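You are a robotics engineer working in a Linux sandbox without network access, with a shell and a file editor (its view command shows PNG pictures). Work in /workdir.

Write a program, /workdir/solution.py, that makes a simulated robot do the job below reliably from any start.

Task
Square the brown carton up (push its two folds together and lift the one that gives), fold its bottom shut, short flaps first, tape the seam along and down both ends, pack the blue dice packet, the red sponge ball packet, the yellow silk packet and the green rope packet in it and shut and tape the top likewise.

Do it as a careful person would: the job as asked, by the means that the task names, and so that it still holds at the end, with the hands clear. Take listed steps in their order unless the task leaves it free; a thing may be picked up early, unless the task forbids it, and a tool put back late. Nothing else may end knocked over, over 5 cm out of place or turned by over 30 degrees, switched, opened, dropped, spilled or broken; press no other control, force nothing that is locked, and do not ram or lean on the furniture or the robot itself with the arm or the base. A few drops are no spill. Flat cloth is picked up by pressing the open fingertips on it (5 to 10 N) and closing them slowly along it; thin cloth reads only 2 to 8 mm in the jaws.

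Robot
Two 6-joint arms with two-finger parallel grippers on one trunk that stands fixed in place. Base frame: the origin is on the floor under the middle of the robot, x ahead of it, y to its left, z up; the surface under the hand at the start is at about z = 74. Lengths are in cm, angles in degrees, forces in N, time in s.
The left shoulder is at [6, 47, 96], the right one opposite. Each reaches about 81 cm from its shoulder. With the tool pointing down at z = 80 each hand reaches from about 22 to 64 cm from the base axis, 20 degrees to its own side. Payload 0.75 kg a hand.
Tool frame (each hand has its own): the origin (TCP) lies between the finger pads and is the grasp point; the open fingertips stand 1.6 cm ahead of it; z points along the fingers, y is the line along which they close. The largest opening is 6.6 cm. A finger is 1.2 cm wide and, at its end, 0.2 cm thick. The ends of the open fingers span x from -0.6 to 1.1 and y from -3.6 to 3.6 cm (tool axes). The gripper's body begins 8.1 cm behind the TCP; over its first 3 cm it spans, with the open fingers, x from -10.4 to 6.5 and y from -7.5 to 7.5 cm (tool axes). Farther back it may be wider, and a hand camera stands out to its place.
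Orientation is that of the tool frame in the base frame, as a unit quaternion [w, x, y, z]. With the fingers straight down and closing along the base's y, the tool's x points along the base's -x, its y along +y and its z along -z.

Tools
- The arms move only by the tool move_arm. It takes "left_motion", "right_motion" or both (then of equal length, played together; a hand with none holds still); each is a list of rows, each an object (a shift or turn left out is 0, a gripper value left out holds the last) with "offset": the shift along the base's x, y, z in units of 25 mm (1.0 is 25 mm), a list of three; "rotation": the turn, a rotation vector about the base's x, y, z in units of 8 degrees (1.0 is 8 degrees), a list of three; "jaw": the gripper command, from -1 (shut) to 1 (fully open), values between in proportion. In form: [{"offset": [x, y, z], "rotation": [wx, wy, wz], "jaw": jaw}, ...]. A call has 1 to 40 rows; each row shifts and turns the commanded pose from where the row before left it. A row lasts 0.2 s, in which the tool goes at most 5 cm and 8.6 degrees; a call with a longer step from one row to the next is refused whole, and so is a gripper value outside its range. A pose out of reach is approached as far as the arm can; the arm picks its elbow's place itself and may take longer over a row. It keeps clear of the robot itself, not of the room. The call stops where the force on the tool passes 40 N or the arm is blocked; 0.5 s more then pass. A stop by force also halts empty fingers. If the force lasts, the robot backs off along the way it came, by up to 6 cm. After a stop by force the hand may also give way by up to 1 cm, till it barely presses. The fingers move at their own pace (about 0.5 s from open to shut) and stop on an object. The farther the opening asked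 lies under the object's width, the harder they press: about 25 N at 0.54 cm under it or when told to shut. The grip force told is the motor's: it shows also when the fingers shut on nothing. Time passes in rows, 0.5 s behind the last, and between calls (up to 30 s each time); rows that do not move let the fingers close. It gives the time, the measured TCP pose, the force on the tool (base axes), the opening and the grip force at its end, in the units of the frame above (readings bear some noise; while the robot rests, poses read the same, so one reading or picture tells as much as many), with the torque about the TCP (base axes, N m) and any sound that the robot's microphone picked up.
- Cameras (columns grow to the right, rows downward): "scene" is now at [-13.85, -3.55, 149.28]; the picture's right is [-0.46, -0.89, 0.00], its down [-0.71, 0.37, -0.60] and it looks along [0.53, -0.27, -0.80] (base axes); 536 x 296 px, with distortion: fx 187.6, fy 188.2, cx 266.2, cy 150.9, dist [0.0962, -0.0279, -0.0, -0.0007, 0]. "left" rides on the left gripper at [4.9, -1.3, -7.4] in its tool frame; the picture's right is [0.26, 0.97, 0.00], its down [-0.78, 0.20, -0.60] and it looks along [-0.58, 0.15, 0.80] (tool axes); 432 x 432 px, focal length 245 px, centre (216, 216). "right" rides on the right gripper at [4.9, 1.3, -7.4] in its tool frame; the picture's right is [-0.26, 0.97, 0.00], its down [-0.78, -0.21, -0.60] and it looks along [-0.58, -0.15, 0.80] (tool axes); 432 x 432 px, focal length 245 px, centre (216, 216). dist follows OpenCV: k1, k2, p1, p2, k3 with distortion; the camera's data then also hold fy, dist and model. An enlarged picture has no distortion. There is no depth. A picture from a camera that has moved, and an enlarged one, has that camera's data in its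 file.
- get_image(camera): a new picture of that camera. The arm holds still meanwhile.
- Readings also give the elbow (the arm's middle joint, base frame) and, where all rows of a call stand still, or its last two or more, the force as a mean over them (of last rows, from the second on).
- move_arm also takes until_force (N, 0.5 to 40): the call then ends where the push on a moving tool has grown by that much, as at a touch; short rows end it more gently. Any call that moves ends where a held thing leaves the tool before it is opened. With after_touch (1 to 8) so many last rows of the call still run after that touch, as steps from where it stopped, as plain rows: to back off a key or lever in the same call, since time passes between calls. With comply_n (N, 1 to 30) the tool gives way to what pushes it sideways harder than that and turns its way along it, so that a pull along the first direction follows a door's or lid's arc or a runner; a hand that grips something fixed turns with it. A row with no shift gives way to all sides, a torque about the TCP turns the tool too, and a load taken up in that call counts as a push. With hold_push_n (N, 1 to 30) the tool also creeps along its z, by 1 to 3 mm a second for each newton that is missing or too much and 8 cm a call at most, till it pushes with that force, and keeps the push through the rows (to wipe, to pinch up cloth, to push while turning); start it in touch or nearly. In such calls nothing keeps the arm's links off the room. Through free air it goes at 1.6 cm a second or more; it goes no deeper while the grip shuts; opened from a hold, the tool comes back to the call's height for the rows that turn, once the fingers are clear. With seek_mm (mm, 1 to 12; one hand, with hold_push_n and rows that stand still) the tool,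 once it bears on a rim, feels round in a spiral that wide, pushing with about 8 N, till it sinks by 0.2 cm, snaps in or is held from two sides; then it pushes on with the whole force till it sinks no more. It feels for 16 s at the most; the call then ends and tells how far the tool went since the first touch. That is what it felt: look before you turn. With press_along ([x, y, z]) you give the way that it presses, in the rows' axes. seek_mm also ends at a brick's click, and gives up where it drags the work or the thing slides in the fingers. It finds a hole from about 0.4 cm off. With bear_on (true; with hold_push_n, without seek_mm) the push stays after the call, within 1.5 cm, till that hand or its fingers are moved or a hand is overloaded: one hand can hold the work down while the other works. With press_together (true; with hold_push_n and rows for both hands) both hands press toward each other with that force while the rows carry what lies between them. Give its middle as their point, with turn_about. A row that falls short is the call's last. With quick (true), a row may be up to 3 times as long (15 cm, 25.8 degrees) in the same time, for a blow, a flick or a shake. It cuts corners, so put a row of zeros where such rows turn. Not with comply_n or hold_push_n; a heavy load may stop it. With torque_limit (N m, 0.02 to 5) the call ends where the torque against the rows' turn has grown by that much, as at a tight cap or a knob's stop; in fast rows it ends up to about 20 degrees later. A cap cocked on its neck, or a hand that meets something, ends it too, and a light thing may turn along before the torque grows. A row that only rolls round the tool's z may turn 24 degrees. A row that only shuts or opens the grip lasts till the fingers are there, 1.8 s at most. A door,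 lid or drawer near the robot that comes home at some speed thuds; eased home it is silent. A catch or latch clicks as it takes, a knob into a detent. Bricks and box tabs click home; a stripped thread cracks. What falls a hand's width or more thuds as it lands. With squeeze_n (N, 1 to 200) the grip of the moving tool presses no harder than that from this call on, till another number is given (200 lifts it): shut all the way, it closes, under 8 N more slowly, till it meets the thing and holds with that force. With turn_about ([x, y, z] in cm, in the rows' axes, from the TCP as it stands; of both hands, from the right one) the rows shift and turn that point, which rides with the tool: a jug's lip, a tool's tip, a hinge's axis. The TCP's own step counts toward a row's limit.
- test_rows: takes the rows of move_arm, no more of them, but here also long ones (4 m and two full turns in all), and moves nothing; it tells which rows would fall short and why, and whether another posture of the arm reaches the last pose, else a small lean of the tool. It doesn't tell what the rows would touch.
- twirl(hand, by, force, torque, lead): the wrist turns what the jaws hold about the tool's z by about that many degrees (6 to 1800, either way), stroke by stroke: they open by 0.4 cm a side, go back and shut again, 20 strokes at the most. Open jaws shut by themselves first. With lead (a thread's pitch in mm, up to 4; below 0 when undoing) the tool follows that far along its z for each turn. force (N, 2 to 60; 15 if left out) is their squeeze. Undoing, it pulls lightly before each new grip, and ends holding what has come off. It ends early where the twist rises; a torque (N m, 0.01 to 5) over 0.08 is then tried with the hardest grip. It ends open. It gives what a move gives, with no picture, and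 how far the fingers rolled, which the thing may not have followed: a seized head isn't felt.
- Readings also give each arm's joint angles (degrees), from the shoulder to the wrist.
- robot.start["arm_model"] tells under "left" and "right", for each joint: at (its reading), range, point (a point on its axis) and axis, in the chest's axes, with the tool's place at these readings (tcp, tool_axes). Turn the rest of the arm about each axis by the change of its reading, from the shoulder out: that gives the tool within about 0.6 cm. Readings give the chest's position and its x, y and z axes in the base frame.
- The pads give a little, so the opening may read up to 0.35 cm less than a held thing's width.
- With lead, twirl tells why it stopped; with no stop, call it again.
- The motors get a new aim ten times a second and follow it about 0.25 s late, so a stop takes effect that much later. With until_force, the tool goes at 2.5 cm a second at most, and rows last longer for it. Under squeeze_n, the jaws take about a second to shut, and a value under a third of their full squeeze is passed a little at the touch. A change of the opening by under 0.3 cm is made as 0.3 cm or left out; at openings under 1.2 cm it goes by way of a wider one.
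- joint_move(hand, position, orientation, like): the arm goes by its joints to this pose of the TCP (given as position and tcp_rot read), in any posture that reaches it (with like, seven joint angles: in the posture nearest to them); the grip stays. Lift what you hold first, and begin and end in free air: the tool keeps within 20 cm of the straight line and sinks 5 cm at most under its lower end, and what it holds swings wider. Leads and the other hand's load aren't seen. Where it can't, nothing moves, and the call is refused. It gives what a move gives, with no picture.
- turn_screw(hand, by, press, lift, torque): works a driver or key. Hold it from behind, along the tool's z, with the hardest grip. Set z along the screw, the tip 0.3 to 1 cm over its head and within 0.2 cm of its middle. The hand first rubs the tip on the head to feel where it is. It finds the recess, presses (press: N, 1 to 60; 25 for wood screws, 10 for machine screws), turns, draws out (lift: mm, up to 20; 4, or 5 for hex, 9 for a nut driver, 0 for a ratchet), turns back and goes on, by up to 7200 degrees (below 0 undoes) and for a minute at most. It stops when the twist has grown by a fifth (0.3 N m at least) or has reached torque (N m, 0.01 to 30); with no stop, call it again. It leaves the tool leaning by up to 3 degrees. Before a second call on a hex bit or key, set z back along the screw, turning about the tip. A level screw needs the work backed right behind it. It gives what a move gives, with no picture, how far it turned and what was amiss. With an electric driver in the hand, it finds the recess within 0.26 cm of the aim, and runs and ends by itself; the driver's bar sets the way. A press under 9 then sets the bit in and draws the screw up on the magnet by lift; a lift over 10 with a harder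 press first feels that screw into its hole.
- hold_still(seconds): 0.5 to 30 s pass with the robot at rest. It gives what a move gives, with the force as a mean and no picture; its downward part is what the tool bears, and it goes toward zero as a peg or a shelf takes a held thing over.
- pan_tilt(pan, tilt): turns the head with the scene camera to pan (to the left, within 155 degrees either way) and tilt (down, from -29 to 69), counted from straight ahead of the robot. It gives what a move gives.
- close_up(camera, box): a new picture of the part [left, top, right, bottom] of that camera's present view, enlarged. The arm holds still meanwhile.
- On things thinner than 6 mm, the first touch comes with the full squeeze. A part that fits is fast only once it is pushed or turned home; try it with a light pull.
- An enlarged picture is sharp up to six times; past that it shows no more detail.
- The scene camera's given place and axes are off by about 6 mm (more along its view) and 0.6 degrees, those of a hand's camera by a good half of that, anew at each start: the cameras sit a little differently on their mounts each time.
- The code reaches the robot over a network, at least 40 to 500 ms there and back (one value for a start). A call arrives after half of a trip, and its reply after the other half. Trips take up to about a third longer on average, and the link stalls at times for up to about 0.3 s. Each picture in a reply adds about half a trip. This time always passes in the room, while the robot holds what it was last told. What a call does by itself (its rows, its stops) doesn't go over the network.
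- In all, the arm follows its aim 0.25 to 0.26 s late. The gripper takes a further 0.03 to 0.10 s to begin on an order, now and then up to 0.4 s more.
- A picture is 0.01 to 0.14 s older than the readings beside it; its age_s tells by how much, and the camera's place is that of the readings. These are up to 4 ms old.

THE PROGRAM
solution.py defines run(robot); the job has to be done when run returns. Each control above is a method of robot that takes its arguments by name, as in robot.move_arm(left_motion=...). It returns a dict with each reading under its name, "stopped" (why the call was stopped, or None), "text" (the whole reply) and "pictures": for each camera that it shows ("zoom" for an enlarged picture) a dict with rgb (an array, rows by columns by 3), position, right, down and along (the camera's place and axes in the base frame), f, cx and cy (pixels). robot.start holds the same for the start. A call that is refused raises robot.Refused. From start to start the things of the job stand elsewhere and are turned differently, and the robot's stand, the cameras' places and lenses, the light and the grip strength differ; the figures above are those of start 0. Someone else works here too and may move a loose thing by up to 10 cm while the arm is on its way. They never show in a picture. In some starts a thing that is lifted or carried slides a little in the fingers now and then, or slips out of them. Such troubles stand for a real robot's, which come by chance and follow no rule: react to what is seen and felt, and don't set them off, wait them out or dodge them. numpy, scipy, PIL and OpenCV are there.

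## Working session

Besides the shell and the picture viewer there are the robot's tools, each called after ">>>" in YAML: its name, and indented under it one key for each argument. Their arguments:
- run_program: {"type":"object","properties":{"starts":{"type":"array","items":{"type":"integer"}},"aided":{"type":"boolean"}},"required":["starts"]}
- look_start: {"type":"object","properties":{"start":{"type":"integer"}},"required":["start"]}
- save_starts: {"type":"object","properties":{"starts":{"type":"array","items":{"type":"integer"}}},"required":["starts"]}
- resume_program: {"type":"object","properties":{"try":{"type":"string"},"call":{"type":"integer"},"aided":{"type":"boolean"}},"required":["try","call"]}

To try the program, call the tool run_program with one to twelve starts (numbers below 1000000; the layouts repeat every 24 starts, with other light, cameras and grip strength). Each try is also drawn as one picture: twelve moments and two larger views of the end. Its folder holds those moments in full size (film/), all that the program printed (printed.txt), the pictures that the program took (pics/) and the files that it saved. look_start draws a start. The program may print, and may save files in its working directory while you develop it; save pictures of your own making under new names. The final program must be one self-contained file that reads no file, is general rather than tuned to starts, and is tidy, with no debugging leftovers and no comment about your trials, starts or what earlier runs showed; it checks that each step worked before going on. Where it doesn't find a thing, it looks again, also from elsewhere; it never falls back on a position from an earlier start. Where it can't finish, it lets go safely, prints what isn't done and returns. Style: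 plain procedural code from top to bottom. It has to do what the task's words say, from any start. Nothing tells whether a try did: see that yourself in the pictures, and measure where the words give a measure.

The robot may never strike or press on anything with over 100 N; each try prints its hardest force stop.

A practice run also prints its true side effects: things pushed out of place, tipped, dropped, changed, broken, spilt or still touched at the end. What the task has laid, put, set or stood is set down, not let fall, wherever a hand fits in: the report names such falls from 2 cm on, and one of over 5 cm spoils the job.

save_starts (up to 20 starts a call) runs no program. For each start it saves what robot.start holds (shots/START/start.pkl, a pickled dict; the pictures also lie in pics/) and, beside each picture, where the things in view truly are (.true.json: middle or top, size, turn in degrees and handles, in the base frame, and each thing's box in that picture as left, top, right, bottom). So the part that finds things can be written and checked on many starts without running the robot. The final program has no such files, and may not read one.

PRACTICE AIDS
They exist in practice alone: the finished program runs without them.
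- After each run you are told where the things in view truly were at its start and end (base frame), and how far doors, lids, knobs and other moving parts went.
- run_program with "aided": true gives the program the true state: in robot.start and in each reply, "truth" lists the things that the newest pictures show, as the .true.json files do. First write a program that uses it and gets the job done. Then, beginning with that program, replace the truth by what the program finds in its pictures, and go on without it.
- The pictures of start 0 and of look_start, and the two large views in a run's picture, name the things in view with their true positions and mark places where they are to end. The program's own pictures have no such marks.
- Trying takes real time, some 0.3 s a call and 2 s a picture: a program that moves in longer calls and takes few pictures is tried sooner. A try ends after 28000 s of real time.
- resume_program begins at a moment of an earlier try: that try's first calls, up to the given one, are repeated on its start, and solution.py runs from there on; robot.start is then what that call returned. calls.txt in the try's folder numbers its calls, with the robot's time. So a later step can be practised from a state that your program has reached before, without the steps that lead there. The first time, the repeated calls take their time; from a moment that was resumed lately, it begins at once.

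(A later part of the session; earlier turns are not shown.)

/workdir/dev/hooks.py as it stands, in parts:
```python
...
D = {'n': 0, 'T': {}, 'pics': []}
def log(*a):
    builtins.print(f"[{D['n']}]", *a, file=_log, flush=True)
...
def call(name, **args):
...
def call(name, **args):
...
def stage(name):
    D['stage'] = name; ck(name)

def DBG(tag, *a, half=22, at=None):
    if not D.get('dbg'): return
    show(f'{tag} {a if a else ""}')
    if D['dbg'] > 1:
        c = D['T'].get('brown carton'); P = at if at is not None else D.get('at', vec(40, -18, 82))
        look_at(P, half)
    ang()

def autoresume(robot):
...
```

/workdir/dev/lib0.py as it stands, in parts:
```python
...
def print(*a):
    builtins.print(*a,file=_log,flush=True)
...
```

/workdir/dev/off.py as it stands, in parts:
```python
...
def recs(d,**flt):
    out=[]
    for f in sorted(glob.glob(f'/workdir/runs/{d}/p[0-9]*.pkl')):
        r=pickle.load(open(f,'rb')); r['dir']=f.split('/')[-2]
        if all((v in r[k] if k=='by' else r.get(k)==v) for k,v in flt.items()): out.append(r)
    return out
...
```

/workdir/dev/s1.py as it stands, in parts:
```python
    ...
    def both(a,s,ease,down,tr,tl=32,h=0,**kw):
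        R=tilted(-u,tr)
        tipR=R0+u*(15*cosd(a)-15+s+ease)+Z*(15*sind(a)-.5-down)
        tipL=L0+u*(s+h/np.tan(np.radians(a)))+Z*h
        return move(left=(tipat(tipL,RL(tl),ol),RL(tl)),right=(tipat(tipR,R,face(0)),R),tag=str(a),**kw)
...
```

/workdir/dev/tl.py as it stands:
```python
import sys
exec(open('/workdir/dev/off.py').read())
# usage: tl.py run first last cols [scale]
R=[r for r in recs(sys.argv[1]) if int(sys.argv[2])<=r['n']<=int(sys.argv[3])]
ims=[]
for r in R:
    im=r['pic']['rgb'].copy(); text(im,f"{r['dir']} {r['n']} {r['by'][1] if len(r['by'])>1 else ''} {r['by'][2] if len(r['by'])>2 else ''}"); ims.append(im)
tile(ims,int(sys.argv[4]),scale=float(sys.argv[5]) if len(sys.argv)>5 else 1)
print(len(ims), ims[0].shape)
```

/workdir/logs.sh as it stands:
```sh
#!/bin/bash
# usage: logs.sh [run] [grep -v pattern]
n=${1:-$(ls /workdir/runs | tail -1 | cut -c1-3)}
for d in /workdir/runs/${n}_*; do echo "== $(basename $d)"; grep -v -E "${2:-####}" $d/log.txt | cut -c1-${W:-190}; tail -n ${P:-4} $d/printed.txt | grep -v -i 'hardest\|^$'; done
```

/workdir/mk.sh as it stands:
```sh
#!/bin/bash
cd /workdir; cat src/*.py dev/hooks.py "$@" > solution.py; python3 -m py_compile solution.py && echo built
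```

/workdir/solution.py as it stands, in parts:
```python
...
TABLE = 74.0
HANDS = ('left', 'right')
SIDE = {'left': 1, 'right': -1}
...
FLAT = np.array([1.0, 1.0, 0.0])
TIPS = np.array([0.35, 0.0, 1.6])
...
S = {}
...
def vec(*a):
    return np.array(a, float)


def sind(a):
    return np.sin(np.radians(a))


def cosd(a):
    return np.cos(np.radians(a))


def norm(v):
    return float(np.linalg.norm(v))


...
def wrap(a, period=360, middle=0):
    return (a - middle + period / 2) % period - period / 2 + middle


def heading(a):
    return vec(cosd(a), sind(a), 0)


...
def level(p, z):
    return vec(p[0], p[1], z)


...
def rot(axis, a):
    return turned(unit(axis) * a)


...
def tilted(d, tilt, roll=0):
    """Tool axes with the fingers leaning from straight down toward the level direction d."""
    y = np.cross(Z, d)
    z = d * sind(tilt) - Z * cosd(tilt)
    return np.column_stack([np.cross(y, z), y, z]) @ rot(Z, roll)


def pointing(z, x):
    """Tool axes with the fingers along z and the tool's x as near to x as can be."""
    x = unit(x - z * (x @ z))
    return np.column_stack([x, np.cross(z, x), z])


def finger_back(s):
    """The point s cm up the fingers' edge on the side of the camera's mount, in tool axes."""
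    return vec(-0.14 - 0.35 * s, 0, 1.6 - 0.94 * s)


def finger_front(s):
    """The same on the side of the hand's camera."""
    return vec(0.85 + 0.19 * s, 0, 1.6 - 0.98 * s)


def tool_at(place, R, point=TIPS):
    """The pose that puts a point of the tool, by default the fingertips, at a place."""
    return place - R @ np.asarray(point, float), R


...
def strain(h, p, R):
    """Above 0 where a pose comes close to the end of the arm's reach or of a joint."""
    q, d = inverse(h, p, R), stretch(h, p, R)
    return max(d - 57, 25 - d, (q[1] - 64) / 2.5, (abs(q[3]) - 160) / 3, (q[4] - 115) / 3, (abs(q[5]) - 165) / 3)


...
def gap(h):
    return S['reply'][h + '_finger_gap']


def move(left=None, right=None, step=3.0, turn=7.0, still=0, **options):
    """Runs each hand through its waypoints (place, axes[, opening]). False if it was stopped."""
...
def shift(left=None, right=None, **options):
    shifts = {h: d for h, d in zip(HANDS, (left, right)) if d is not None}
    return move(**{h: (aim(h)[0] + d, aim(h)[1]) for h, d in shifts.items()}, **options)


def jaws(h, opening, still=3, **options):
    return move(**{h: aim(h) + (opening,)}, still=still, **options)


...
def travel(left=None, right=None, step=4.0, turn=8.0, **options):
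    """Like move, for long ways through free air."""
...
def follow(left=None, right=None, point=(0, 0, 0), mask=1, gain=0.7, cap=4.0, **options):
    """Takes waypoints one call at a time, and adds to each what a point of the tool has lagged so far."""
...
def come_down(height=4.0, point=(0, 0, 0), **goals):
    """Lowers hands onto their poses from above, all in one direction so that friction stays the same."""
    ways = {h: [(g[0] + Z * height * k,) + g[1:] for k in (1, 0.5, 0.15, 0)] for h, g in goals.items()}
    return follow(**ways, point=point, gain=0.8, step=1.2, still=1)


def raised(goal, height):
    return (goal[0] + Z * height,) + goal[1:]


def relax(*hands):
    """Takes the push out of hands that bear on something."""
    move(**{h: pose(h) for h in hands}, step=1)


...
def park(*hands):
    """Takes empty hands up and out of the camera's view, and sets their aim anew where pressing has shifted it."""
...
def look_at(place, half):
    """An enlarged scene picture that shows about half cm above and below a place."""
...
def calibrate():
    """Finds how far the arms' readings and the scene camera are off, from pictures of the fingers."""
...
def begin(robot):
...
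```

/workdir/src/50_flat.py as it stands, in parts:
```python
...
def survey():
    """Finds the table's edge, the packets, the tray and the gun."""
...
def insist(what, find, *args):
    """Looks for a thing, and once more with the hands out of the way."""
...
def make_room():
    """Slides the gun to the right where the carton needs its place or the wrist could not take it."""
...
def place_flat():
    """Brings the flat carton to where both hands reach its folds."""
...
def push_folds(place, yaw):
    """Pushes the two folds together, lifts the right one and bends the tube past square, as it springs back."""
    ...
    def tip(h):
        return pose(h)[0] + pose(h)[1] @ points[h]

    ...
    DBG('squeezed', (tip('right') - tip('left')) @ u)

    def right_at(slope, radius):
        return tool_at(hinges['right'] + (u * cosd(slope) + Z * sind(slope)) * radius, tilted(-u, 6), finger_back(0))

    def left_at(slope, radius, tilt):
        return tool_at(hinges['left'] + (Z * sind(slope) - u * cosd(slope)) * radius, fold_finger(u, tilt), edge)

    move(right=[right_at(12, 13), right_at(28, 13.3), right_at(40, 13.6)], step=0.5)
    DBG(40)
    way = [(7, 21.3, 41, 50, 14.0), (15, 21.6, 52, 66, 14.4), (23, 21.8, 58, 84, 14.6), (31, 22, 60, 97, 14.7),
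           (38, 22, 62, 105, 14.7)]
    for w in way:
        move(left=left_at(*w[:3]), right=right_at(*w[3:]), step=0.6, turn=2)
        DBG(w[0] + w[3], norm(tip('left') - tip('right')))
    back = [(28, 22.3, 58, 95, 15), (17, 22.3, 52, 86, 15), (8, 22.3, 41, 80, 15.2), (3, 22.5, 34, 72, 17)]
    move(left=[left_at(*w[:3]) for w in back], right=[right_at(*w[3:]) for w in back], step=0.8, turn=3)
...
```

```bash
cd /workdir; python3 - <<'E'
s=open('src/50_flat.py').read()
i=s.index("    move(right=[right_at(12, 13)")
new='''    def both(*points):
        return {'left': [left_at(*w[:3]) for w in points], 'right': [right_at(*w[3:]) for w in points]}

    move(right=[right_at(12, 13), right_at(28, 13.3), right_at(38, 13.6)], step=0.5)
    DBG(40)
    follow(**both((6, 21.3, 31, 44, 13.9), (9, 21.3, 42, 54, 14.2), (15, 21.6, 52, 68, 14.5), (22, 21.8, 58, 84, 14.7),
                  (29, 22, 60, 97, 14.8), (34, 22, 62, 105, 14.8)), mask=Z, cap=2.5, step=0.6, turn=2)
    DBG(135, norm(tip('left') - tip('right')))
    call('hold_still', seconds=8)
    move(**both((28, 22.3, 58, 95, 15), (17, 22.3, 52, 86, 15), (9, 22.3, 41, 80, 15.2), (4, 22.8, 34, 72, 17)),
         step=0.8, turn=3)
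    DBG('back')
    shift(left=Z - u * 2.5, right=u * 2, step=0.8)
    shift(left=Z * 12 - u * 8)
    park(*HANDS)
    return level(hinges['right'] - u * 11.2, TABLE)
'''
open('src/50_flat.py','w').write(s[:i]+new)
E
cat > src/60_box.py <<'E'


# ---------------------------------------------------------------- handling the box

def box_axes():
    """The middle of the box's rim, the direction of its length and the one across it."""
    u = heading(S['box']['yaw'])
    return S['box']['rim'], u, np.cross(Z, u)


def stand_up():
    """Takes the lying tube by its upper bottom flap and stands it on its top flaps."""
    middle, u, w = box_axes()
    middle = level(middle, TABLE + 7.85)
    goal = vec(S['work'][0], middle[1], 0)

    def hold(angle, along):
        B = rot(-u, angle)
        height = TABLE + 12.45 * sind(angle) + 7.85 * cosd(angle) + 0.6 * (0 < angle < 90)
        p = level(middle + (goal - middle) * angle / 90, height) + B @ (u * along - w * 10.8 + Z * 7.65)
        return p, rot(-u, max(angle, 22)) @ pointing(w, u), 0

    along = min(np.arange(-6, 2.1), key=lambda k: abs(k) / 4 + max(strain('right', *hold(a, k)[:2]) + 2 for a in (0, 90)))
    p, R, _ = hold(0, along)
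    travel(right=[(p + Z * 18 - w * 3, hold(60, along)[1], 6.6), (p - w * 5.5 + Z * 4, R)])
    follow(right=[(p - w * k + Z * k * 0.37, R) for k in (5, 4, 2, 0)], step=1, still=1)
    DBG('grip')
    jaws('right', 0, 5)
    if gap('right') < 2:
        for angles in ((10, 20, 30), (40, 50, 60), (70, 80, 90)):
            move(right=[hold(a, along) for a in angles], step=1.5, turn=5)
            DBG(angles[-1])
        come_down(0.3, right=hold(90, along))
    jaws('right', 4)
    shift(right=Z * 6 - u * 0)
    park('right')
    S['box'].update(rim=level(goal, RIM_UPSIDE_DOWN))


def drag_box(goal, goal_yaw):
    """Slides the standing box to a place and a heading by its right-hand long flap."""
    for _ in range(3):
        rim, u, w = box_axes()
        turn = wrap(goal_yaw - S['box']['yaw'])
        if norm((goal - rim) * FLAT) < 1.2 and abs(turn) < 4:
            return
        flare = max(0, -S['box']['flaps'][3])
        up = Z * cosd(flare) - w * sind(flare)

        def hold(t):
            B = rot(Z, turn * t)
            return rim + (goal - rim) * FLAT * t + B @ (up * 6.2 - w * 7.65), B @ pointing(-up, -u)

        p, R = hold(0)
        travel(right=(p + up * 5 + Z * 4, R, 4.5))
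        follow(right=[(p + up * k, R) for k in (5, 4, 1.5, 0)], step=1, still=1)
        DBG('pinch')
        jaws('right', 0, 4)
        follow(right=[raised(hold(t), 0.8) for t in np.linspace(0, 1, 6)] + [hold(1)], step=1.2, turn=5)
        DBG('dragged')
        jaws('right', 4)
        relax('right')
        shift(right=rot(Z, turn) @ up * 5 + Z * 2)
        park('right')
        S['box'].update(rim=level(goal, rim[2]), yaw=goal_yaw)
        see_box()


def fold_short_flaps():
    """Folds both short flaps in at once, so that the box stays put, and well past level, as they spring back."""
    rim, u, w = box_axes()

    def at(h, angle, radius, off=0.3):
        n = u * SIDE[h]
        R = tilted(n, np.interp(angle, (0, 60, 135), (42, 40, 36) if h == 'left' else (30, 28, 15)))
        spot = rim - n * 11.2 + (Z * cosd(angle) + n * sind(angle)) * radius + (Z * sind(angle) - n * cosd(angle)) * off
        return tool_at(spot, R, finger_front(0) if angle > 50 else finger_back(0)) + (0,)

    travel(**{h: at(h, 0, 13, 3) for h in HANDS})
    come_down(**{h: at(h, 0, 5.5, 1.8) for h in HANDS})
    DBG('short')
    for angles in ((0, 8, 16, 26, 37, 48, 60, 72, 84, 96, 108, 120, 130, 135),):
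        follow(**{h: [at(h, a, np.interp(a, (0, 60, 135), (5.5, 5.3, 4.6))) for a in angles] for h in HANDS},
               point=TIPS, step=0.7, turn=3)
    DBG('bent')
    call('hold_still', seconds=10)
    shift(left=Z * 6, right=Z * 6, step=1.5)
    shift(left=Z * 6 - u * 8, right=Z * 8 + u * 5)
    park(*HANDS)
    S['box']['flaps'][:2] = 80
    see_box()
E
cat >> src/20_see.py <<'E'


RIM_UPSIDE_DOWN = TABLE + 17.6
RIM_UPRIGHT = TABLE + 10.3
E
cat >> dev/hooks.py <<'E'

def true_box():
    T = D['T']; a = vec(*T['brown carton']['centre']); c = T['brown carton']; b = S['box']
    P = {n[13:]: t for n, t in T.items() if n.startswith('brown carton ') and n in D['seen']}
    yaw = wrap(c['yaw'], 180, b['yaw']); u = heading(yaw); w = np.cross(Z, u)
    bw = [t['now'] for n, t in P.items() if n == 'back wall'] + [180 - t['now'] for n, t in P.items() if n in ('left wall', 'right wall')]
    if 'back wall' in P: m = (a + vec(*P['back wall']['centre'])) / 2
    else: m = a + w * 7.65 * np.sign((b['rim'] - a) @ w)
    flaps = b['flaps'].copy()
    if not b.get('lying'):
        for n, t in P.items():
            d = vec(*t['centre']) - m
            if 'flap' in n and ('bottom' in n) == (b['rim'][2] > 88):
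                k = (0 if d @ u > 0 else 1) if n.split()[0] in ('left', 'right') else (2 if d @ w > 0 else 3)
                flaps[k] = t['now']
    return dict(rim=level(m, b['rim'][2]), yaw=yaw, flaps=flaps, wall=180 - bw[0] if bw else 90, tilt=c['tilt'], z=m[2])
def _see_truth():
    b = S['box']; look_at(level(b['rim'], b['rim'][2] - 3), 22); t = true_box()
    log('box', t['rim'], f"{t['yaw']:.0f}", t['flaps'], f"wall {t['wall']:.0f} tilt {t['tilt']} z {t['z']:.1f}")
    b.update(rim=t['rim'], yaw=t['yaw'], flaps=t['flaps'])
if 'see_box' not in globals(): see_box = _see_truth
E
cat > dev/f4.py <<'E'
def s_place():
    S['flat']=place_flat()
def s_square():
    p,y=S.get('flat') or insist('flat',find_flat)
    D['at']=level(p,81); M=push_folds(p,y)
    S['box']=dict(rim=level(M,81.85),yaw=wrap(y,360,-90),flaps=np.zeros(4),lying=True); see_box()
def s_stand():
    S['work']=vec(40.5,np.clip(S['tray'][:,1].min()-10,-18.5,-13),0); D['at']=level(S['work'],86)
    stand_up(); S['box']['lying']=False; see_box()
def s_drag0(): drag_box(S['work'],-85)
def s_short(): fold_short_flaps()
def s_turn1(): drag_box(S['work'],-10)
def s_cal(): calibrate()
def s_survey(): survey()
def s_room(): make_room()
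STEPS=['cal','survey','room','place','square','stand','drag0','short','turn1']
E
cat > dev/drv.py <<'E'
def run(robot):
    if robot.start['time_s']>0: name=autoresume(robot)
    else: begin(robot); name=STEPS[0]
    try:
        for k in range(STEPS.index(name),len(STEPS)):
            n=STEPS[k]
            if n!=name: stage(n)
            if n==STOP: return
            D['stage']=n; D['dbg']=DBGS.get(n,0); globals()['s_'+n]()
        stage('end')
    except Trouble as e: log('TROUBLE',e)
E
cat > go.sh <<'E'
#!/bin/bash
# usage: go.sh STOP "dict(stage=level)"
cd /workdir; (cat dev/f4.py; echo "STOP='$1'; DBGS=${2:-{\}}"; cat dev/drv.py) > dev/_cur.py; ./mk.sh dev/_cur.py
E
chmod +x go.sh; ./go.sh end "dict(square=1,stand=2,short=2,turn1=2,drag0=1)"; tail -n 14 solution.py | head -3
```

```text
built
def s_room(): make_room()
STEPS=['cal','survey','room','place','square','stand','drag0','short','turn1']
STOP='end'; DBGS=dict(square=1,stand=2,short=2,turn1=2,drag0=1)
```

>>> resume_program:
  try: "056_start9"
  call: 102
  aided: true

```text
start 9: the program crashed; ended at 260 s after 55 calls; force stops 0; side effects: none; picture: runs/062_start9/film.png
truly, at the start (base frame, cm): blue dice packet middle [61.9, 8.3, 76.0], turned 106.0 degrees; brown carton inside top [43.5, -22.0, 81.8], turned -90.0 degrees; red sponge ball packet middle [56.8, 1.5, 76.5], turned 101.0 degrees; yellow silk packet middle [49.2, 4.8, 75.8], turned 105.0 degrees; green rope packet middle [44.1, -0.5, 76.3], turned 100.0 degrees; brown carton back bottom flap middle [39.1, -37.0, 75.1], turned to 0.0 degrees (shut 90.0, open 0.0); brown carton back wall middle [48.0, -37.0, 75.1], turned to 178.0 degrees (shut 90.0, open 0.0); brown carton back top flap middle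 [56.9, -37.0, 75.1], turned to 0.0 degrees (shut 90.0, open 0.0); brown carton front bottom flap middle [39.1, -22.0, 74.2], turned to 0.0 degrees (shut 90.0, open 0.0); brown carton left bottom flap middle [39.5, -18.5, 74.8], turned to 0.0 degrees (shut 90.0, open 0.0); brown carton left wall middle [48.0, -18.5, 74.8], turned to 2.0 degrees (shut 90.0, open 0.0); red tape gun middle [56.0, -58.0, 76.9], turned 10.0 degrees; brown carton front top flap middle [56.9, -22.0, 74.2], turned to 0.0 degrees (shut 90.0, open 0.0); brown carton left top flap middle [56.5, -18.5, 74.8], turned to 0.0 degrees (shut 90.0, open 0.0)
truly, at the end (base frame, cm): brown carton middle [33.4, -20.2, 86.6], turned -95.0 degrees; blue dice packet middle [61.9, 8.3, 76.0], turned 106.0 degrees; red sponge ball packet middle [56.8, 1.5, 76.5], turned 101.0 degrees; yellow silk packet middle [49.2, 4.8, 75.8], turned 105.0 degrees; green rope packet middle [44.1, -0.5, 76.3], turned 100.0 degrees; brown carton right bottom flap middle [40.0, -32.8, 95.1], turned to -0.0 degrees (shut 90.0, open 0.0); brown carton right wall middle [40.0, -32.8, 86.6], turned to 83.3 degrees (shut 90.0, open 0.0); brown carton front bottom flap middle [33.4, -20.2, 95.5], turned to 0.2 degrees (shut 90.0, open 0.0); brown carton right top flap middle [40.0, -32.8, 78.2], turned to 0.2 degrees (shut 90.0, open 0.0); brown carton back bottom flap middle [48.5, -23.2, 95.5], turned to 0.3 degrees (shut 90.0, open 0.0); brown carton back wall middle [48.5, -23.2, 86.6], turned to 96.7 degrees (shut 90.0, open 0.0); brown carton front top flap middle [33.4, -20.2, 77.8], turned to 0.3 degrees (shut 90.0, open 0.0); red tape gun middle [55.5, -61.4, 76.9], turned 8.0 degrees; brown carton left bottom flap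 middle [41.9, -10.5, 95.1], turned to 0.0 degrees (shut 90.0, open 0.0)
truly, parts that move: brown carton back bottom flap turns from 90 (shut) to 0 (open) degrees: 0 at the start, -4 to 1 on the way, 0.3 at the end; brown carton back wall turns from 90 (shut) to 0 (open) degrees: 178 at the start, 45 to 178 on the way, 96.7 at the end; brown carton back top flap turns from 90 (shut) to 0 (open) degrees: 0 at the start, -0.2 to 0 on the way, -0.2 at the end; brown carton front bottom flap turns from 90 (shut) to 0 (open) degrees: 0 at the start, 0 to 0.2 on the way, 0.2 at the end; brown carton left bottom flap turns from 90 (shut) to 0 (open) degrees: 0 at the start, 0 to 0 on the way, 0 at the end; brown carton left wall turns from 90 (shut) to 0 (open) degrees: 2 at the start, 2 to 135 on the way, 83.3 at the end; brown carton front top flap turns from 90 (shut) to 0 (open) degrees: 0 at the start, 0 to 0.5 on the way, 0.3 at the end; brown carton left top flap turns from 90 (shut) to 0 (open) degrees: 0 at the start, -0.1 to 0 on the way, -0.1 at the end
Traceback (most recent call last):
  File "solution.py", line 1021, in run
    D['stage']=n; D['dbg']=DBGS.get(n,0); globals()['s_'+n]()
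                                          ~~~~~~~~~~~~~~~~~^^
  File "solution.py", line 1004, in s_stand
    stand_up(); S['box']['lying']=False; see_box()
                                         ~~~~~~~^^
  File "solution.py", line 992, in _see_truth
    b = S['box']; look_at(level(b['rim'], b['rim'][2] - 3), 22); t = true_box()
                                                                     ~~~~~~~~^^
  File "solution.py", line 986, in true_box
    d = vec(*t['centre']) - m
             ~^^^^^^^^^^
KeyError: 'centre'
```

```bash
cd /workdir; W=200 ./logs.sh "" NONE; python3 dev/tl.py $(ls runs | tail -1) 135 335 4 0.8
```

```text
== 062_start9
[102] 056_start9 square 0.94
[104] flat [ 34.  -30.   74.7] 266 err [-0.1  0.2] 0
[111] touch left True tip z 74.38
[113] touch right True tip z 74.26
[122] squeezed (np.float64(37.185243207906886),) t=188.1 | l p[37.8 -9.7 75.8] e[2.  1.3 0.5] a1.6 F[11.9 -5.3  1. ] g0.0 | r p[ 33.2 -47.9  76. ] e[ 0.2 -2.2  0. ] a1.7 F[  0.9 -18.4  10.6] g6.58
[122]      A bbf=0 btf=0 bw=178 fbf=0 ftf=0 lbf=0 ltf=0 lw=2 rbf=-0 [35.9, -21.6, 74.2] -96.0 0
[123] 40  t=192.6 | l p[38.  -9.7 75.8] e[2.1 1.3 0.5] a1.5 F[5.1 2.6 9. ] g0.0 | r p[ 33.4 -45.3  83.9] e[-0.2 -1.7 -0.4] a2.2 F[ -3.6 -12.9  -3.1] g6.58
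[123]      A bbf=0 btf=0 bw=145 fbf=0 ftf=0 lbf=0 ltf=-0 lw=35 rbf=-0 [36.0, -21.6, 74.2] -96.0 0
[129] 135 (16.33414633695651,) t=203.7 | l p[ 38.4 -12.6  87.1] e[ 0.8  0.6 -2.5] a2.5 F[ 0.2  2.8 -8.4] g0.0 | r p[ 34.6 -30.2  90.1] e[ 0.1 -1.  -0.4] a1.4 F[-8.9 -8.5  1.4] g6.58
[129]      A bbf=0 btf=0 bw=45 fbf=0 ftf=0 lbf=0 ltf=-0 lw=135 rbf=-0 [35.8, -23.4, 80.1] -95.0 33
[131] back  t=217.1 | l p[38.1 -9.1 77.6] e[0.2 0.  0.3] a0.7 F[-9.8 13.1  3.9] g0.0 | r p[ 34.2 -38.3  91.8] e[ 0.3 -0.1 -0.3] a0.5 F[11.7  2.4 -2.3] g6.58
[131]      A bbf=0 btf=0 bw=92 fbf=0 ftf=0 lbf=0 ltf=-0 lw=88 rbf=-0 [35.5, -22.4, 74.2] -94.0 0
[136] box [ 35.5 -22.6  81.8] -94 [0. 0. 0. 0.] wall 88 tilt 0 z 81.8
[136] #### ck stand t=226.4
[141] grip  t=237.4 | l p[ 27.2  49.4 104.9] e[ 0.2 -0.6  0.9] a1.5 F[5.2 0.5 1.1] g6.61 | r p[ 24.8 -19.9  89.6] e[ 0.1 -0.   0.2] a1.0 F[-0.6  2.8  4.4] g6.58
[142]      A bbf=0 btf=0 bw=92 fbf=0 ftf=0 lbf=0 ltf=-0 lw=88 rbf=-0 rtf=0 rw=88 [35.5, -22.4, 74.2] -94.0 0
[144] 30  t=243.0 | l p[ 27.2  49.4 104.9] e[ 0.2 -0.6  0.9] a1.5 F[ 4.  -0.8  0.9] g6.61 | r p[ 31.9 -20.6  98.8] e[ 0.1 -0.4 -0.9] a1.9 F[-0.1  1.7 -7.5] g0.25
[145]      A bbf=-2 btf=0 bw=94 fbf=0 ftf=0 lbf=0 ltf=-0 lw=86 rbf=-0 rtf=0 rw=86 [34.3, -22.2, 80.0] -94.0 27
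[146] 60  t=245.5 | l p[ 27.2  49.4 105. ] e[ 0.2 -0.6  1. ] a1.5 F[ 4.3  0.4 -0.4] g6.61 | r p[ 40.4 -21.  102.1] e[ 0.2 -0.3 -0.4] a1.1 F[-5.3 -7.3 -3.5] g0.25
[147]      A bbf=-4 btf=0 bw=94 fbf=0 ftf=0 lbf=0 ltf=-0 lw=86 rbf=-0 rtf=0 rw=86 [33.7, -21.5, 84.3] -95.0 55
[148] 90  t=248.4 | l p[ 27.1  49.4 105. ] e[ 0.1 -0.6  1. ] a1.5 F[2.8 0.1 0. ] g6.61 | r p[ 48.8 -21.9  97.3] e[ 0.5 -0.8  0. ] a1.7 F[-12.8  -8.8   2.1] g0.25
[149]      A bbf=1 btf=-0 bw=98 fbf=0 ftf=0 lbf=0 ltf=-0 lw=82 rbf=-0 rtf=0 rw=82 [34.1, -20.7, 86.7] -95.0 90
  File "solution.py", line 986, in true_box
    d = vec(*t['centre']) - m
             ~^^^^^^^^^^
KeyError: 'centre'
6 (294, 536, 3)
```

```bash
cd /workdir; python3 - <<'E'
exec(open('dev/off.py').read())
r=recs('062_start9')[-1]
for n,t in r['T'].items():
    if 'carton' in n: print(n in r['seen'], {k:v for k,v in t.items() if k!='box'})
E
sed -i "s/        for n, t in P.items():\n            d = /XX/; s/            d = vec(\*t\['centre'\]) - m/            d = vec(*t.get('centre', m)) - m/" dev/hooks.py; ./go.sh end "dict(short=2,turn1=2,drag0=1)"
```

```text
True {'name': 'brown carton inside', 'top': [41.1, -20.8, 91.1], 'size': [20.8, 13.8], 'yaw': -95.0}
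True {'name': 'brown carton back bottom flap', 'centre': [48.5, -23.2, 95.5], 'handles': [[48.2, -26.7, 98.5]], 'moves': 'turns', 'axis': [-0.08, -1.0, 0.0], 'pivot': [48.5, -23.2, 91.7], 'now': 0.3, 'shut_open': [90.0, 0.0]}
True {'name': 'brown carton back wall', 'centre': [48.5, -23.2, 86.6], 'moves': 'turns', 'axis': [0.0, 0.0, 1.0], 'pivot': [47.4, -34.1, 86.6], 'now': 96.7, 'shut_open': [90.0, 0.0]}
True {'name': 'brown carton back top flap', 'centre': [48.5, -23.2, 77.8], 'handles': [[48.5, -23.2, 74.8]], 'moves': 'turns', 'axis': [0.08, 1.0, 0.0], 'pivot': [48.5, -23.2, 81.6], 'now': -0.2, 'shut_open': [90.0, 0.0]}
True {'name': 'brown carton front bottom flap', 'centre': [33.4, -20.2, 95.5], 'handles': [[33.7, -16.6, 98.5]], 'moves': 'turns', 'axis': [0.08, 1.0, 0.0], 'pivot': [33.4, -20.2, 91.7], 'now': 0.2, 'shut_open': [90.0, 0.0]}
True {'name': 'brown carton left bottom flap', 'centre': [41.9, -10.5, 95.1], 'handles': [[44.2, -11.0, 98.1]], 'moves': 'turns', 'axis': [0.98, -0.2, 0.0], 'pivot': [41.9, -10.5, 91.3], 'now': 0.0, 'shut_open': [90.0, 0.0]}
False {'name': 'brown carton left wall', 'centre': [41.9, -10.5, 86.6], 'moves': 'turns', 'axis': [0.0, 0.0, 1.0], 'pivot': [49.2, -12.2, 86.6], 'now': 83.3, 'shut_open': [90.0, 0.0]}
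True {'name': 'brown carton front top flap', 'centre': [33.4, -20.2, 77.8], 'handles': [[33.4, -20.2, 74.8]], 'moves': 'turns', 'axis': [-0.08, -1.0, 0.0], 'pivot': [33.4, -20.2, 81.6], 'now': 0.3, 'shut_open': [90.0, 0.0]}
False {'name': 'brown carton left top flap', 'centre': [41.9, -10.5, 78.2], 'handles': [[41.9, -10.5, 75.2]], 'moves': 'turns', 'axis': [-0.98, 0.2, 0.0], 'pivot': [41.9, -10.5, 82.0], 'now': -0.1, 'shut_open': [90.0, 0.0]}
True {'name': 'brown carton', 'centre': [33.4, -20.2, 86.6], 'size': [22.0, 10.1, 0.4], 'yaw': -95.0, 'tilt': 90, 'foot_top_z': [81.6, 91.7]}
True {'name': 'brown carton right bottom flap', 'centre': [40.0, -32.8, 95.1], 'handles': [[37.7, -32.3, 98.1]], 'moves': 'turns', 'axis': [-0.98, 0.2, 0.0], 'pivot': [40.0, -32.8, 91.3], 'now': -0.0, 'shut_open': [90.0, 0.0]}
False {'name': 'carton leaflet', 'centre': [84.0, -22.0, 87.3], 'size': [42.0, 19.3, 26.5], 'yaw': -90.0, 'tilt': 0, 'foot_top_z': [74.0, 100.5]}
True {'name': 'brown carton right wall', 'centre': [40.0, -32.8, 86.6], 'moves': 'turns', 'axis': [0.0, 0.0, 1.0], 'pivot': [32.7, -31.2, 86.6], 'now': 83.3, 'shut_open': [90.0, 0.0]}
True {'name': 'brown carton right top flap', 'centre': [40.0, -32.8, 78.2], 'handles': [[40.0, -32.8, 75.2]], 'moves': 'turns', 'axis': [0.98, -0.2, 0.0], 'pivot': [40.0, -32.8, 82.0], 'now': 0.2, 'shut_open': [90.0, 0.0]}
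built
```

>>> resume_program:
  try: "062_start9"
  call: 136
  aided: true

```text
start 9: the program ran to its end; ended at 453 s after 158 calls; force stops 0; side effects: none; picture: runs/063_start9/film.png
truly, at the start (base frame, cm): blue dice packet middle [61.9, 8.3, 76.0], turned 106.0 degrees; brown carton inside top [43.5, -22.0, 81.8], turned -90.0 degrees; red sponge ball packet middle [56.8, 1.5, 76.5], turned 101.0 degrees; yellow silk packet middle [49.2, 4.8, 75.8], turned 105.0 degrees; green rope packet middle [44.1, -0.5, 76.3], turned 100.0 degrees; brown carton back bottom flap middle [39.1, -37.0, 75.1], turned to 0.0 degrees (shut 90.0, open 0.0); brown carton back wall middle [48.0, -37.0, 75.1], turned to 178.0 degrees (shut 90.0, open 0.0); brown carton back top flap middle [56.9, -37.0, 75.1], turned to 0.0 degrees (shut 90.0, open 0.0); brown carton front bottom flap middle [39.1, -22.0, 74.2], turned to 0.0 degrees (shut 90.0, open 0.0); brown carton left bottom flap middle [39.5, -18.5, 74.8], turned to 0.0 degrees (shut 90.0, open 0.0); brown carton left wall middle [48.0, -18.5, 74.8], turned to 2.0 degrees (shut 90.0, open 0.0); red tape gun middle [56.0, -58.0, 76.9], turned 10.0 degrees; brown carton front top flap middle [56.9, -22.0, 74.2], turned to 0.0 degrees (shut 90.0, open 0.0); brown carton left top flap middle [56.5, -18.5, 74.8], turned to 0.0 degrees (shut 90.0, open 0.0)
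truly, at the end (base frame, cm): brown carton middle [36.2, -26.0, 86.6], turned -11.0 degrees; blue dice packet middle [61.9, 8.3, 76.0], turned 106.0 degrees; brown carton inside top [37.6, -18.4, 91.1], turned -11.0 degrees; red sponge ball packet middle [56.8, 1.5, 76.5], turned 101.0 degrees; yellow silk packet middle [49.2, 4.8, 75.8], turned 105.0 degrees; green rope packet middle [44.1, -0.5, 76.3], turned 100.0 degrees; brown carton front bottom flap middle [36.2, -26.1, 95.5], turned to -1.4 degrees (shut 90.0, open 0.0); brown carton left bottom flap middle [29.6, -17.5, 95.1], turned to 0.3 degrees (shut 90.0, open 0.0); brown carton front top flap middle [36.2, -25.9, 77.8], turned to 1.4 degrees (shut 90.0, open 0.0); brown carton left wall middle [29.6, -17.5, 86.6], turned to 65.5 degrees (shut 90.0, open 0.0); brown carton right bottom flap middle [51.4, -21.8, 95.1], turned to 1.1 degrees (shut 90.0, open 0.0); brown carton right wall middle [51.5, -21.8, 86.6], turned to 65.5 degrees (shut 90.0, open 0.0); brown carton left top flap middle [29.7, -17.5, 78.2], turned to 1.1 degrees (shut 90.0, open 0.0); brown carton back bottom flap middle [44.9, -13.3, 95.5], turned to -1.1 degrees (shut 90.0, open 0.0); red tape gun middle [55.5, -61.4, 76.9], turned 8.0 degrees; brown carton back wall middle [44.9, -13.4, 86.6], turned to 114.5 degrees (shut 90.0, open 0.0)
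truly, parts that move: brown carton back bottom flap turns from 90 (shut) to 0 (open) degrees: 0 at the start, -4.2 to 1 on the way, -1.1 at the end; brown carton back wall turns from 90 (shut) to 0 (open) degrees: 178 at the start, 45 to 178 on the way, 114.5 at the end; brown carton back top flap turns from 90 (shut) to 0 (open) degrees: 0 at the start, -1.1 to 0.9 on the way, 0.1 at the end; brown carton front bottom flap turns from 90 (shut) to 0 (open) degrees: 0 at the start, -1.8 to 2.7 on the way, -1.4 at the end; brown carton left bottom flap turns from 90 (shut) to 0 (open) degrees: 0 at the start, 0 to 2.8 on the way, 0.3 at the end; brown carton left wall turns from 90 (shut) to 0 (open) degrees: 2 at the start, 2 to 135 on the way, 65.5 at the end; brown carton front top flap turns from 90 (shut) to 0 (open) degrees: 0 at the start, -1 to 1.5 on the way, 1.4 at the end; brown carton left top flap turns from 90 (shut) to 0 (open) degrees: 0 at the start, -0.1 to 2.6 on the way, 1.1 at the end
```

```bash
cd /workdir; W=200 ./logs.sh "" NONE; python3 dev/tl.py $(ls runs | tail -1) 135 335 4 0.8
```

```text
== 063_start9
[136] 062_start9 stand 0.14
[153] box [ 41.  -21.8  91.6] -94 [-0.   0.   0.4  0.2] wall 84 tilt 90 z 86.6
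[153] #### ck drag0 t=257.8
[158] pinch  t=267.4 | l p[ 27.1  49.4 104.9] e[ 0.1 -0.6  0.9] a1.5 F[ 1.1 -0.6  1. ] g6.61 | r p[ 33.3 -21.3  97.8] e[ 0.4 -0.1  0.1] a1.0 F[1.1 0.  4.7] g4.51
[158]      A bbf=0 btf=-0 bw=96 fbf=0 ftf=0 lbf=0 ltf=-0 lw=84 rbf=-0 rtf=0 rw=84 [33.4, -20.4, 86.6] -94.0 90
[166] dragged  t=275.3 | l p[ 27.1  49.4 104.9] e[ 0.1 -0.6  0.9] a1.5 F[1.6 0.  0.3] g6.61 | r p[ 33.  -18.9  98.3] e[ 0.4 -0.2  0.1] a1.3 F[1.  1.8 5.8] g0.25
[166]      A bbf=0 btf=-0 bw=109 fbf=-0 ftf=0 lbf=0 ltf=1 lw=71 rbf=-0 rtf=0 rw=71 [33.0, -18.1, 87.3] -86.0 92
[171] box [ 40.1 -20.   91.6] -86 [-0.   0.   0.4 -0.4] wall 71 tilt 90 z 86.6
[176] pinch  t=292.2 | l p[ 27.1  49.4 105. ] e[ 0.1 -0.6  1. ] a1.5 F[0.3 0.1 0. ] g6.61 | r p[ 32.4 -20.6  97.9] e[ 0.4 -0.3  0.2] a1.1 F[1.6 0.6 4.2] g4.51
[176]      A bbf=0 btf=1 bw=109 fbf=-0 ftf=0 lbf=0 ltf=1 lw=71 rbf=-0 rtf=0 rw=71 [32.6, -18.2, 86.6] -86.0 90
[184] dragged  t=300.4 | l p[ 27.1  49.4 105. ] e[ 0.1 -0.6  1. ] a1.5 F[1.8 0.1 0.2] g6.61 | r p[ 32.9 -18.8  98.4] e[ 0.3 -0.2  0.1] a1.2 F[-0.1  0.8  5.2] g0.25
[184]      A bbf=0 btf=1 bw=115 fbf=-1 ftf=1 lbf=0 ltf=2 lw=65 rbf=-0 rtf=0 rw=65 [32.8, -16.5, 87.2] -86.0 92
[189] box [ 39.2 -19.4  91.6] -86 [-0.   0.   0.4 -0.6] wall 67 tilt 90 z 86.6
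[194] pinch  t=317.7 | l p[ 27.1  49.4 105. ] e[ 0.1 -0.6  1. ] a1.4 F[ 0.4  0.  -0.4] g6.61 | r p[ 31.6 -19.9  97.8] e[ 0.3 -0.2  0. ] a1.1 F[0.9 1.6 5.6] g4.51
[194]      A bbf=0 btf=1 bw=113 fbf=-1 ftf=1 lbf=0 ltf=2 lw=67 rbf=-0 rtf=0 rw=67 [32.0, -16.9, 86.6] -86.0 90
[202] dragged  t=325.6 | l p[ 27.1  49.4 105. ] e[ 0.1 -0.6  1. ] a1.4 F[-0.3  0.1 -0.4] g6.61 | r p[ 32.9 -19.   98.2] e[-0. -0.  0.] a1.4 F[-0.2  1.   5. ] g0.25
[202]      A bbf=0 btf=1 bw=118 fbf=-1 ftf=1 lbf=0 ltf=3 lw=62 rbf=-0 rtf=0 rw=62 [32.7, -16.0, 87.2] -85.0 92
[207] box [ 39.1 -19.3  91.6] -86 [-0.   0.   0.4 -0.4] wall 66 tilt 90 z 86.6
[207] #### ck short t=333.1
[212] short  t=343.1 | l p[37.9 -5.2 98.1] e[ 0.2 -0.6 -0.4] a2.4 F[ 8.6 -9.3  3. ] g0.0 | r p[ 40.1 -33.1  98.5] e[ 0.2 -0.2 -0. ] a1.0 F[ 0.7 -1.4  5.3] g0.0
[213]      A bbf=0 btf=1 bw=114 fbf=-0 ftf=1 lbf=0 ltf=2 lw=66 rbf=-0 rtf=0 rw=66 [31.9, -16.7, 86.6] -86.0 90
[227] bent  t=360.0 | l p[ 38.2 -10.6  87.4] e[ 0.4 -0.5  0.8] a1.3 F[ 0.7 -1.1  1.8] g0.0 | r p[ 39.6 -26.5  90.3] e[ 0.2 -0.3  0. ] a0.9 F[ 1.  -0.2  5.4] g0.0
[228]      A bbf=-1 btf=-1 bw=142 fbf=-0 ftf=0 lbf=1 ltf=1 lw=38 rbf=1 rtf=0 rw=38 [32.9, -19.2, 87.3] -39.0 94
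[234] box [ 41.  -20.1  91.6] -26 [ 1.2  1.2 -1.3 -0. ] wall 55 tilt 90 z 86.6
[234] #### ck turn1 t=379.8
[239] pinch  t=388.6 | l p[ 27.3  49.3 105. ] e[ 0.3 -0.7  1. ] a1.6 F[6.3 0.4 1.4] g6.61 | r p[ 37.7 -27.   97.8] e[ 0.3 -0.2  0. ] a0.8 F[1.5 1.8 5.1] g4.51
[240]      A bbf=-1 btf=-0 bw=125 fbf=-0 ftf=0 lbf=1 ltf=1 lw=55 rbf=1 rtf=0 rw=55 [34.4, -23.9, 86.6] -26.0 90
[248] dragged  t=397.2 | l p[ 27.2  49.3 105. ] e[ 0.2 -0.7  1. ] a1.6 F[4.1 0.3 0.4] g6.61 | r p[ 39.4 -25.9  98.3] e[ 0.3 -0.3  0. ] a0.9 F[1.8 0.2 5.1] g0.25
[249]      A bbf=-1 btf=-0 bw=116 fbf=-1 ftf=1 lbf=0 ltf=1 lw=64 rbf=1 rtf=0 rw=64 [35.1, -25.6, 87.1] -10.0 92
[254] box [ 39.5 -19.9  91.6] -10 [ 1.2  0.4 -1.2 -0.6] wall 64 tilt 90 z 86.6
[259] pinch  t=413.1 | l p[ 27.2  49.3 105. ] e[ 0.2 -0.7  1. ] a1.6 F[2.6 0.5 0.3] g6.61 | r p[ 38.1 -27.4  97.8] e[ 0.2 -0.2  0. ] a1.1 F[ 1.6 -0.4  4.4] g4.51
[260]      A bbf=-1 btf=0 bw=116 fbf=-1 ftf=1 lbf=0 ltf=1 lw=64 rbf=1 rtf=0 rw=64 [35.0, -26.1, 86.6] -10.0 90
[268] dragged  t=421.3 | l p[ 27.2  49.3 105. ] e[ 0.2 -0.7  1. ] a1.6 F[ 1.   0.4 -0.8] g6.61 | r p[ 39.5 -25.9  98.3] e[ 0.3 -0.3 -0. ] a1.0 F[1.2 0.8 4.1] g0.25
[269]      A bbf=-1 btf=0 bw=115 fbf=-1 ftf=1 lbf=0 ltf=1 lw=65 rbf=1 rtf=0 rw=65 [36.2, -25.8, 87.2] -10.0 92
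[274] box [ 40.6 -19.7  91.6] -11 [ 1.2  0.4 -1.2 -1.4] wall 65 tilt 90 z 86.6
[279] pinch  t=437.6 | l p[ 27.2  49.3 105. ] e[ 0.2 -0.7  1. ] a1.6 F[ 1.2 -0.2 -0.4] g6.61 | r p[ 39.2 -27.4  97.8] e[ 0.3 -0.3  0.1] a1.0 F[1.9 0.7 5. ] g4.51
[280]      A bbf=-1 btf=0 bw=115 fbf=-1 ftf=1 lbf=0 ltf=1 lw=65 rbf=1 rtf=0 rw=65 [36.2, -26.0, 86.6] -11.0 90
[288] dragged  t=445.8 | l p[ 27.2  49.3 105. ] e[ 0.2 -0.7  1. ] a1.6 F[0.2 1.  0.7] g6.61 | r p[ 39.4 -25.9  98.2] e[ 0.3 -0.3 -0.1] a1.3 F[-2.7 -1.2  1.9] g0.25
[289]      A bbf=-1 btf=0 bw=114 fbf=-1 ftf=1 lbf=0 ltf=1 lw=66 rbf=1 rtf=0 rw=66 [36.2, -25.7, 87.1] -11.0 92
[294] box [ 40.5 -19.7  91.6] -11 [ 1.1  0.3 -1.1 -1.4] wall 66 tilt 90 z 86.6
[294] #### ck end t=453.0
16 (294, 536, 3)
```

```bash
cd /workdir; python3 - <<'E'
s=open('src/60_box.py').read()
s=s.replace("finger_front(0) if angle > 50 else finger_back(0)) + (0,)","finger_front(0) if angle > 50 else finger_back(0)) + (6,)")
s=s.replace("""    for angles in ((0, 8, 16, 26, 37, 48, 60, 72, 84, 96, 108, 120, 130, 135),):""","""    for angles in ((0, 8, 16), (26, 37, 48), (60, 72, 84), (96, 108, 120, 130, 135)):""")
s=s.replace("""               point=TIPS, step=0.7, turn=3)
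    DBG('bent')""","""               point=TIPS, step=0.7, turn=3)
        DBG(angles[-1])""")
open('src/60_box.py','w').write(s)
E
./go.sh turn1 "dict(short=2,turn1=2,drag0=1)"
```

```text
built
```

>>> resume_program:
  try: "063_start9"
  call: 207
  aided: true

```text
start 9: the program ran to its end; ended at 377 s after 27 calls; force stops 1, the hardest at 43 N; side effects: none; picture: runs/064_start9/film.png
truly, at the start (base frame, cm): blue dice packet middle [61.9, 8.3, 76.0], turned 106.0 degrees; brown carton inside top [43.5, -22.0, 81.8], turned -90.0 degrees; red sponge ball packet middle [56.8, 1.5, 76.5], turned 101.0 degrees; yellow silk packet middle [49.2, 4.8, 75.8], turned 105.0 degrees; green rope packet middle [44.1, -0.5, 76.3], turned 100.0 degrees; brown carton back bottom flap middle [39.1, -37.0, 75.1], turned to 0.0 degrees (shut 90.0, open 0.0); brown carton back wall middle [48.0, -37.0, 75.1], turned to 178.0 degrees (shut 90.0, open 0.0); brown carton back top flap middle [56.9, -37.0, 75.1], turned to 0.0 degrees (shut 90.0, open 0.0); brown carton front bottom flap middle [39.1, -22.0, 74.2], turned to 0.0 degrees (shut 90.0, open 0.0); brown carton left bottom flap middle [39.5, -18.5, 74.8], turned to 0.0 degrees (shut 90.0, open 0.0); brown carton left wall middle [48.0, -18.5, 74.8], turned to 2.0 degrees (shut 90.0, open 0.0); red tape gun middle [56.0, -58.0, 76.9], turned 10.0 degrees; brown carton front top flap middle [56.9, -22.0, 74.2], turned to 0.0 degrees (shut 90.0, open 0.0); brown carton left top flap middle [56.5, -18.5, 74.8], turned to 0.0 degrees (shut 90.0, open 0.0)
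truly, at the end (base frame, cm): brown carton middle [33.6, -19.5, 86.6], turned -24.0 degrees; blue dice packet middle [61.9, 8.3, 76.0], turned 106.0 degrees; brown carton inside top [36.6, -12.9, 91.8], turned -24.0 degrees; red sponge ball packet middle [56.8, 1.5, 76.5], turned 101.0 degrees; yellow silk packet middle [49.2, 4.8, 75.8], turned 105.0 degrees; green rope packet middle [44.1, -0.5, 76.3], turned 100.0 degrees; brown carton front bottom flap middle [33.3, -20.2, 95.5], turned to 0.8 degrees (shut 90.0, open 0.0); brown carton right bottom flap middle [49.1, -19.8, 95.7], turned to 1.0 degrees (shut 90.0, open 0.0); brown carton left bottom flap middle [28.9, -10.6, 95.7], turned to 1.0 degrees (shut 90.0, open 0.0); brown carton front top flap middle [34.0, -18.7, 77.8], turned to 0.1 degrees (shut 90.0, open 0.0); brown carton right wall middle [49.5, -19.1, 87.3], turned to 65.0 degrees (shut 90.0, open 0.0); red tape gun middle [55.5, -61.4, 76.9], turned 8.0 degrees; brown carton left wall middle [29.2, -9.8, 87.3], turned to 65.0 degrees (shut 90.0, open 0.0); brown carton back bottom flap middle [44.7, -10.1, 96.8], turned to -0.3 degrees (shut 90.0, open 0.0)
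truly, parts that move: brown carton back bottom flap turns from 90 (shut) to 0 (open) degrees: 0 at the start, -4.2 to 1 on the way, -0.3 at the end; brown carton back wall turns from 90 (shut) to 0 (open) degrees: 178 at the start, 90.4 to 178 on the way, 115 at the end; brown carton back top flap turns from 90 (shut) to 0 (open) degrees: 0 at the start, -0.1 to 6.1 on the way, 0.8 at the end; brown carton front bottom flap turns from 90 (shut) to 0 (open) degrees: 0 at the start, -1.8 to 1 on the way, 0.8 at the end; brown carton left bottom flap turns from 90 (shut) to 0 (open) degrees: 0 at the start, 0 to 2.7 on the way, 1 at the end; brown carton left wall turns from 90 (shut) to 0 (open) degrees: 2 at the start, 2 to 89.6 on the way, 65 at the end; brown carton front top flap turns from 90 (shut) to 0 (open) degrees: 0 at the start, -3.7 to 0.9 on the way, 0.1 at the end; brown carton left top flap turns from 90 (shut) to 0 (open) degrees: 0 at the start, -0.1 to 2.6 on the way, 1.2 at the end
```

```bash
cd /workdir; W=200 ./logs.sh "" NONE; python3 dev/tl.py $(ls runs | tail -1) 135 335 3
```

```text
== 064_start9
[207] 063_start9 short 0.12
[212] short  t=343.1 | l p[38.  -5.1 98.1] e[ 0.4 -0.4 -0.3] a2.0 F[  8.7 -10.    2.6] g5.99 | r p[ 40.1 -33.1  98.4] e[ 0.2 -0.2 -0.1] a1.1 F[-0.3 -0.3  5.1] g5.99
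[213]      A bbf=0 btf=1 bw=114 fbf=-0 ftf=1 lbf=2 ltf=2 lw=66 rbf=-0 rtf=0 rw=66 [31.9, -16.7, 86.6] -86.0 90
[216] 16  t=346.8 | l p[38.4 -8.1 98.1] e[ 0.4 -0.1  0.3] a1.4 F[-11.9  16.2  -3.7] g5.99 | r p[ 39.8 -30.2  98.1] e[-0.1 -0.5 -0.5] a0.9 F[-9.1 -2.9 -2.3] g5.99
[217]      A bbf=0 btf=1 bw=119 fbf=-0 ftf=1 lbf=2 ltf=2 lw=61 rbf=2 rtf=0 rw=61 [35.7, -19.9, 86.7] -58.0 90
[220] 48  t=350.4 | l p[ 38.5 -10.7  96.5] e[ 0.6 -0.1  0.2] a1.7 F[-13.5  19.1  -2.6] g5.99 | r p[ 39.9 -27.6  97. ] e[ 0.5 -0.5  0.2] a1.3 F[ 1.  -1.6  6.2] g5.99
[221]      A bbf=-0 btf=1 bw=136 fbf=-0 ftf=-0 lbf=3 ltf=1 lw=44 rbf=3 rtf=0 rw=44 [34.3, -20.7, 86.6] -35.0 90
[224] 84  t=354.2 | l p[ 38.7 -12.7  93.8] e[ 0.6 -0.1  0.1] a1.6 F[-15.8  21.4  -3.5] g5.99 | r p[ 39.7 -25.3  94.3] e[ 0.4 -0.6  0.1] a1.5 F[ 2.4 -1.5  6.4] g6.02
[225]      A bbf=-1 btf=0 bw=149 fbf=-1 ftf=-1 lbf=2 ltf=1 lw=31 rbf=2 rtf=0 rw=31 [32.7, -21.6, 86.6] -16.0 90
[228]   STOP row 3 (right hand):  at 43 N  move follow
[228] 135  t=358.4 | l p[ 39.1 -12.4  93.7] e[0. 0. 0.] a0.0 F[-14.9  19.9  -2.6] g5.99 | r p[ 40.  -24.7  93.3] e[0. 0. 0.] a0.0 F[-2.5 -2.3  4.2] g5.96
[229]      A bbf=-1 btf=6 bw=148 fbf=-1 ftf=-4 lbf=2 ltf=1 lw=32 rbf=2 rtf=-3 rw=32 [32.8, -21.5, 86.6] -13.0 90
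[234] box [ 36.7 -12.5  91.6] -24 [ 1.   1.  -0.3  0.8] wall 65 tilt 85 z 86.6
[234] #### ck turn1 t=376.9
6 (294, 536, 3)
```

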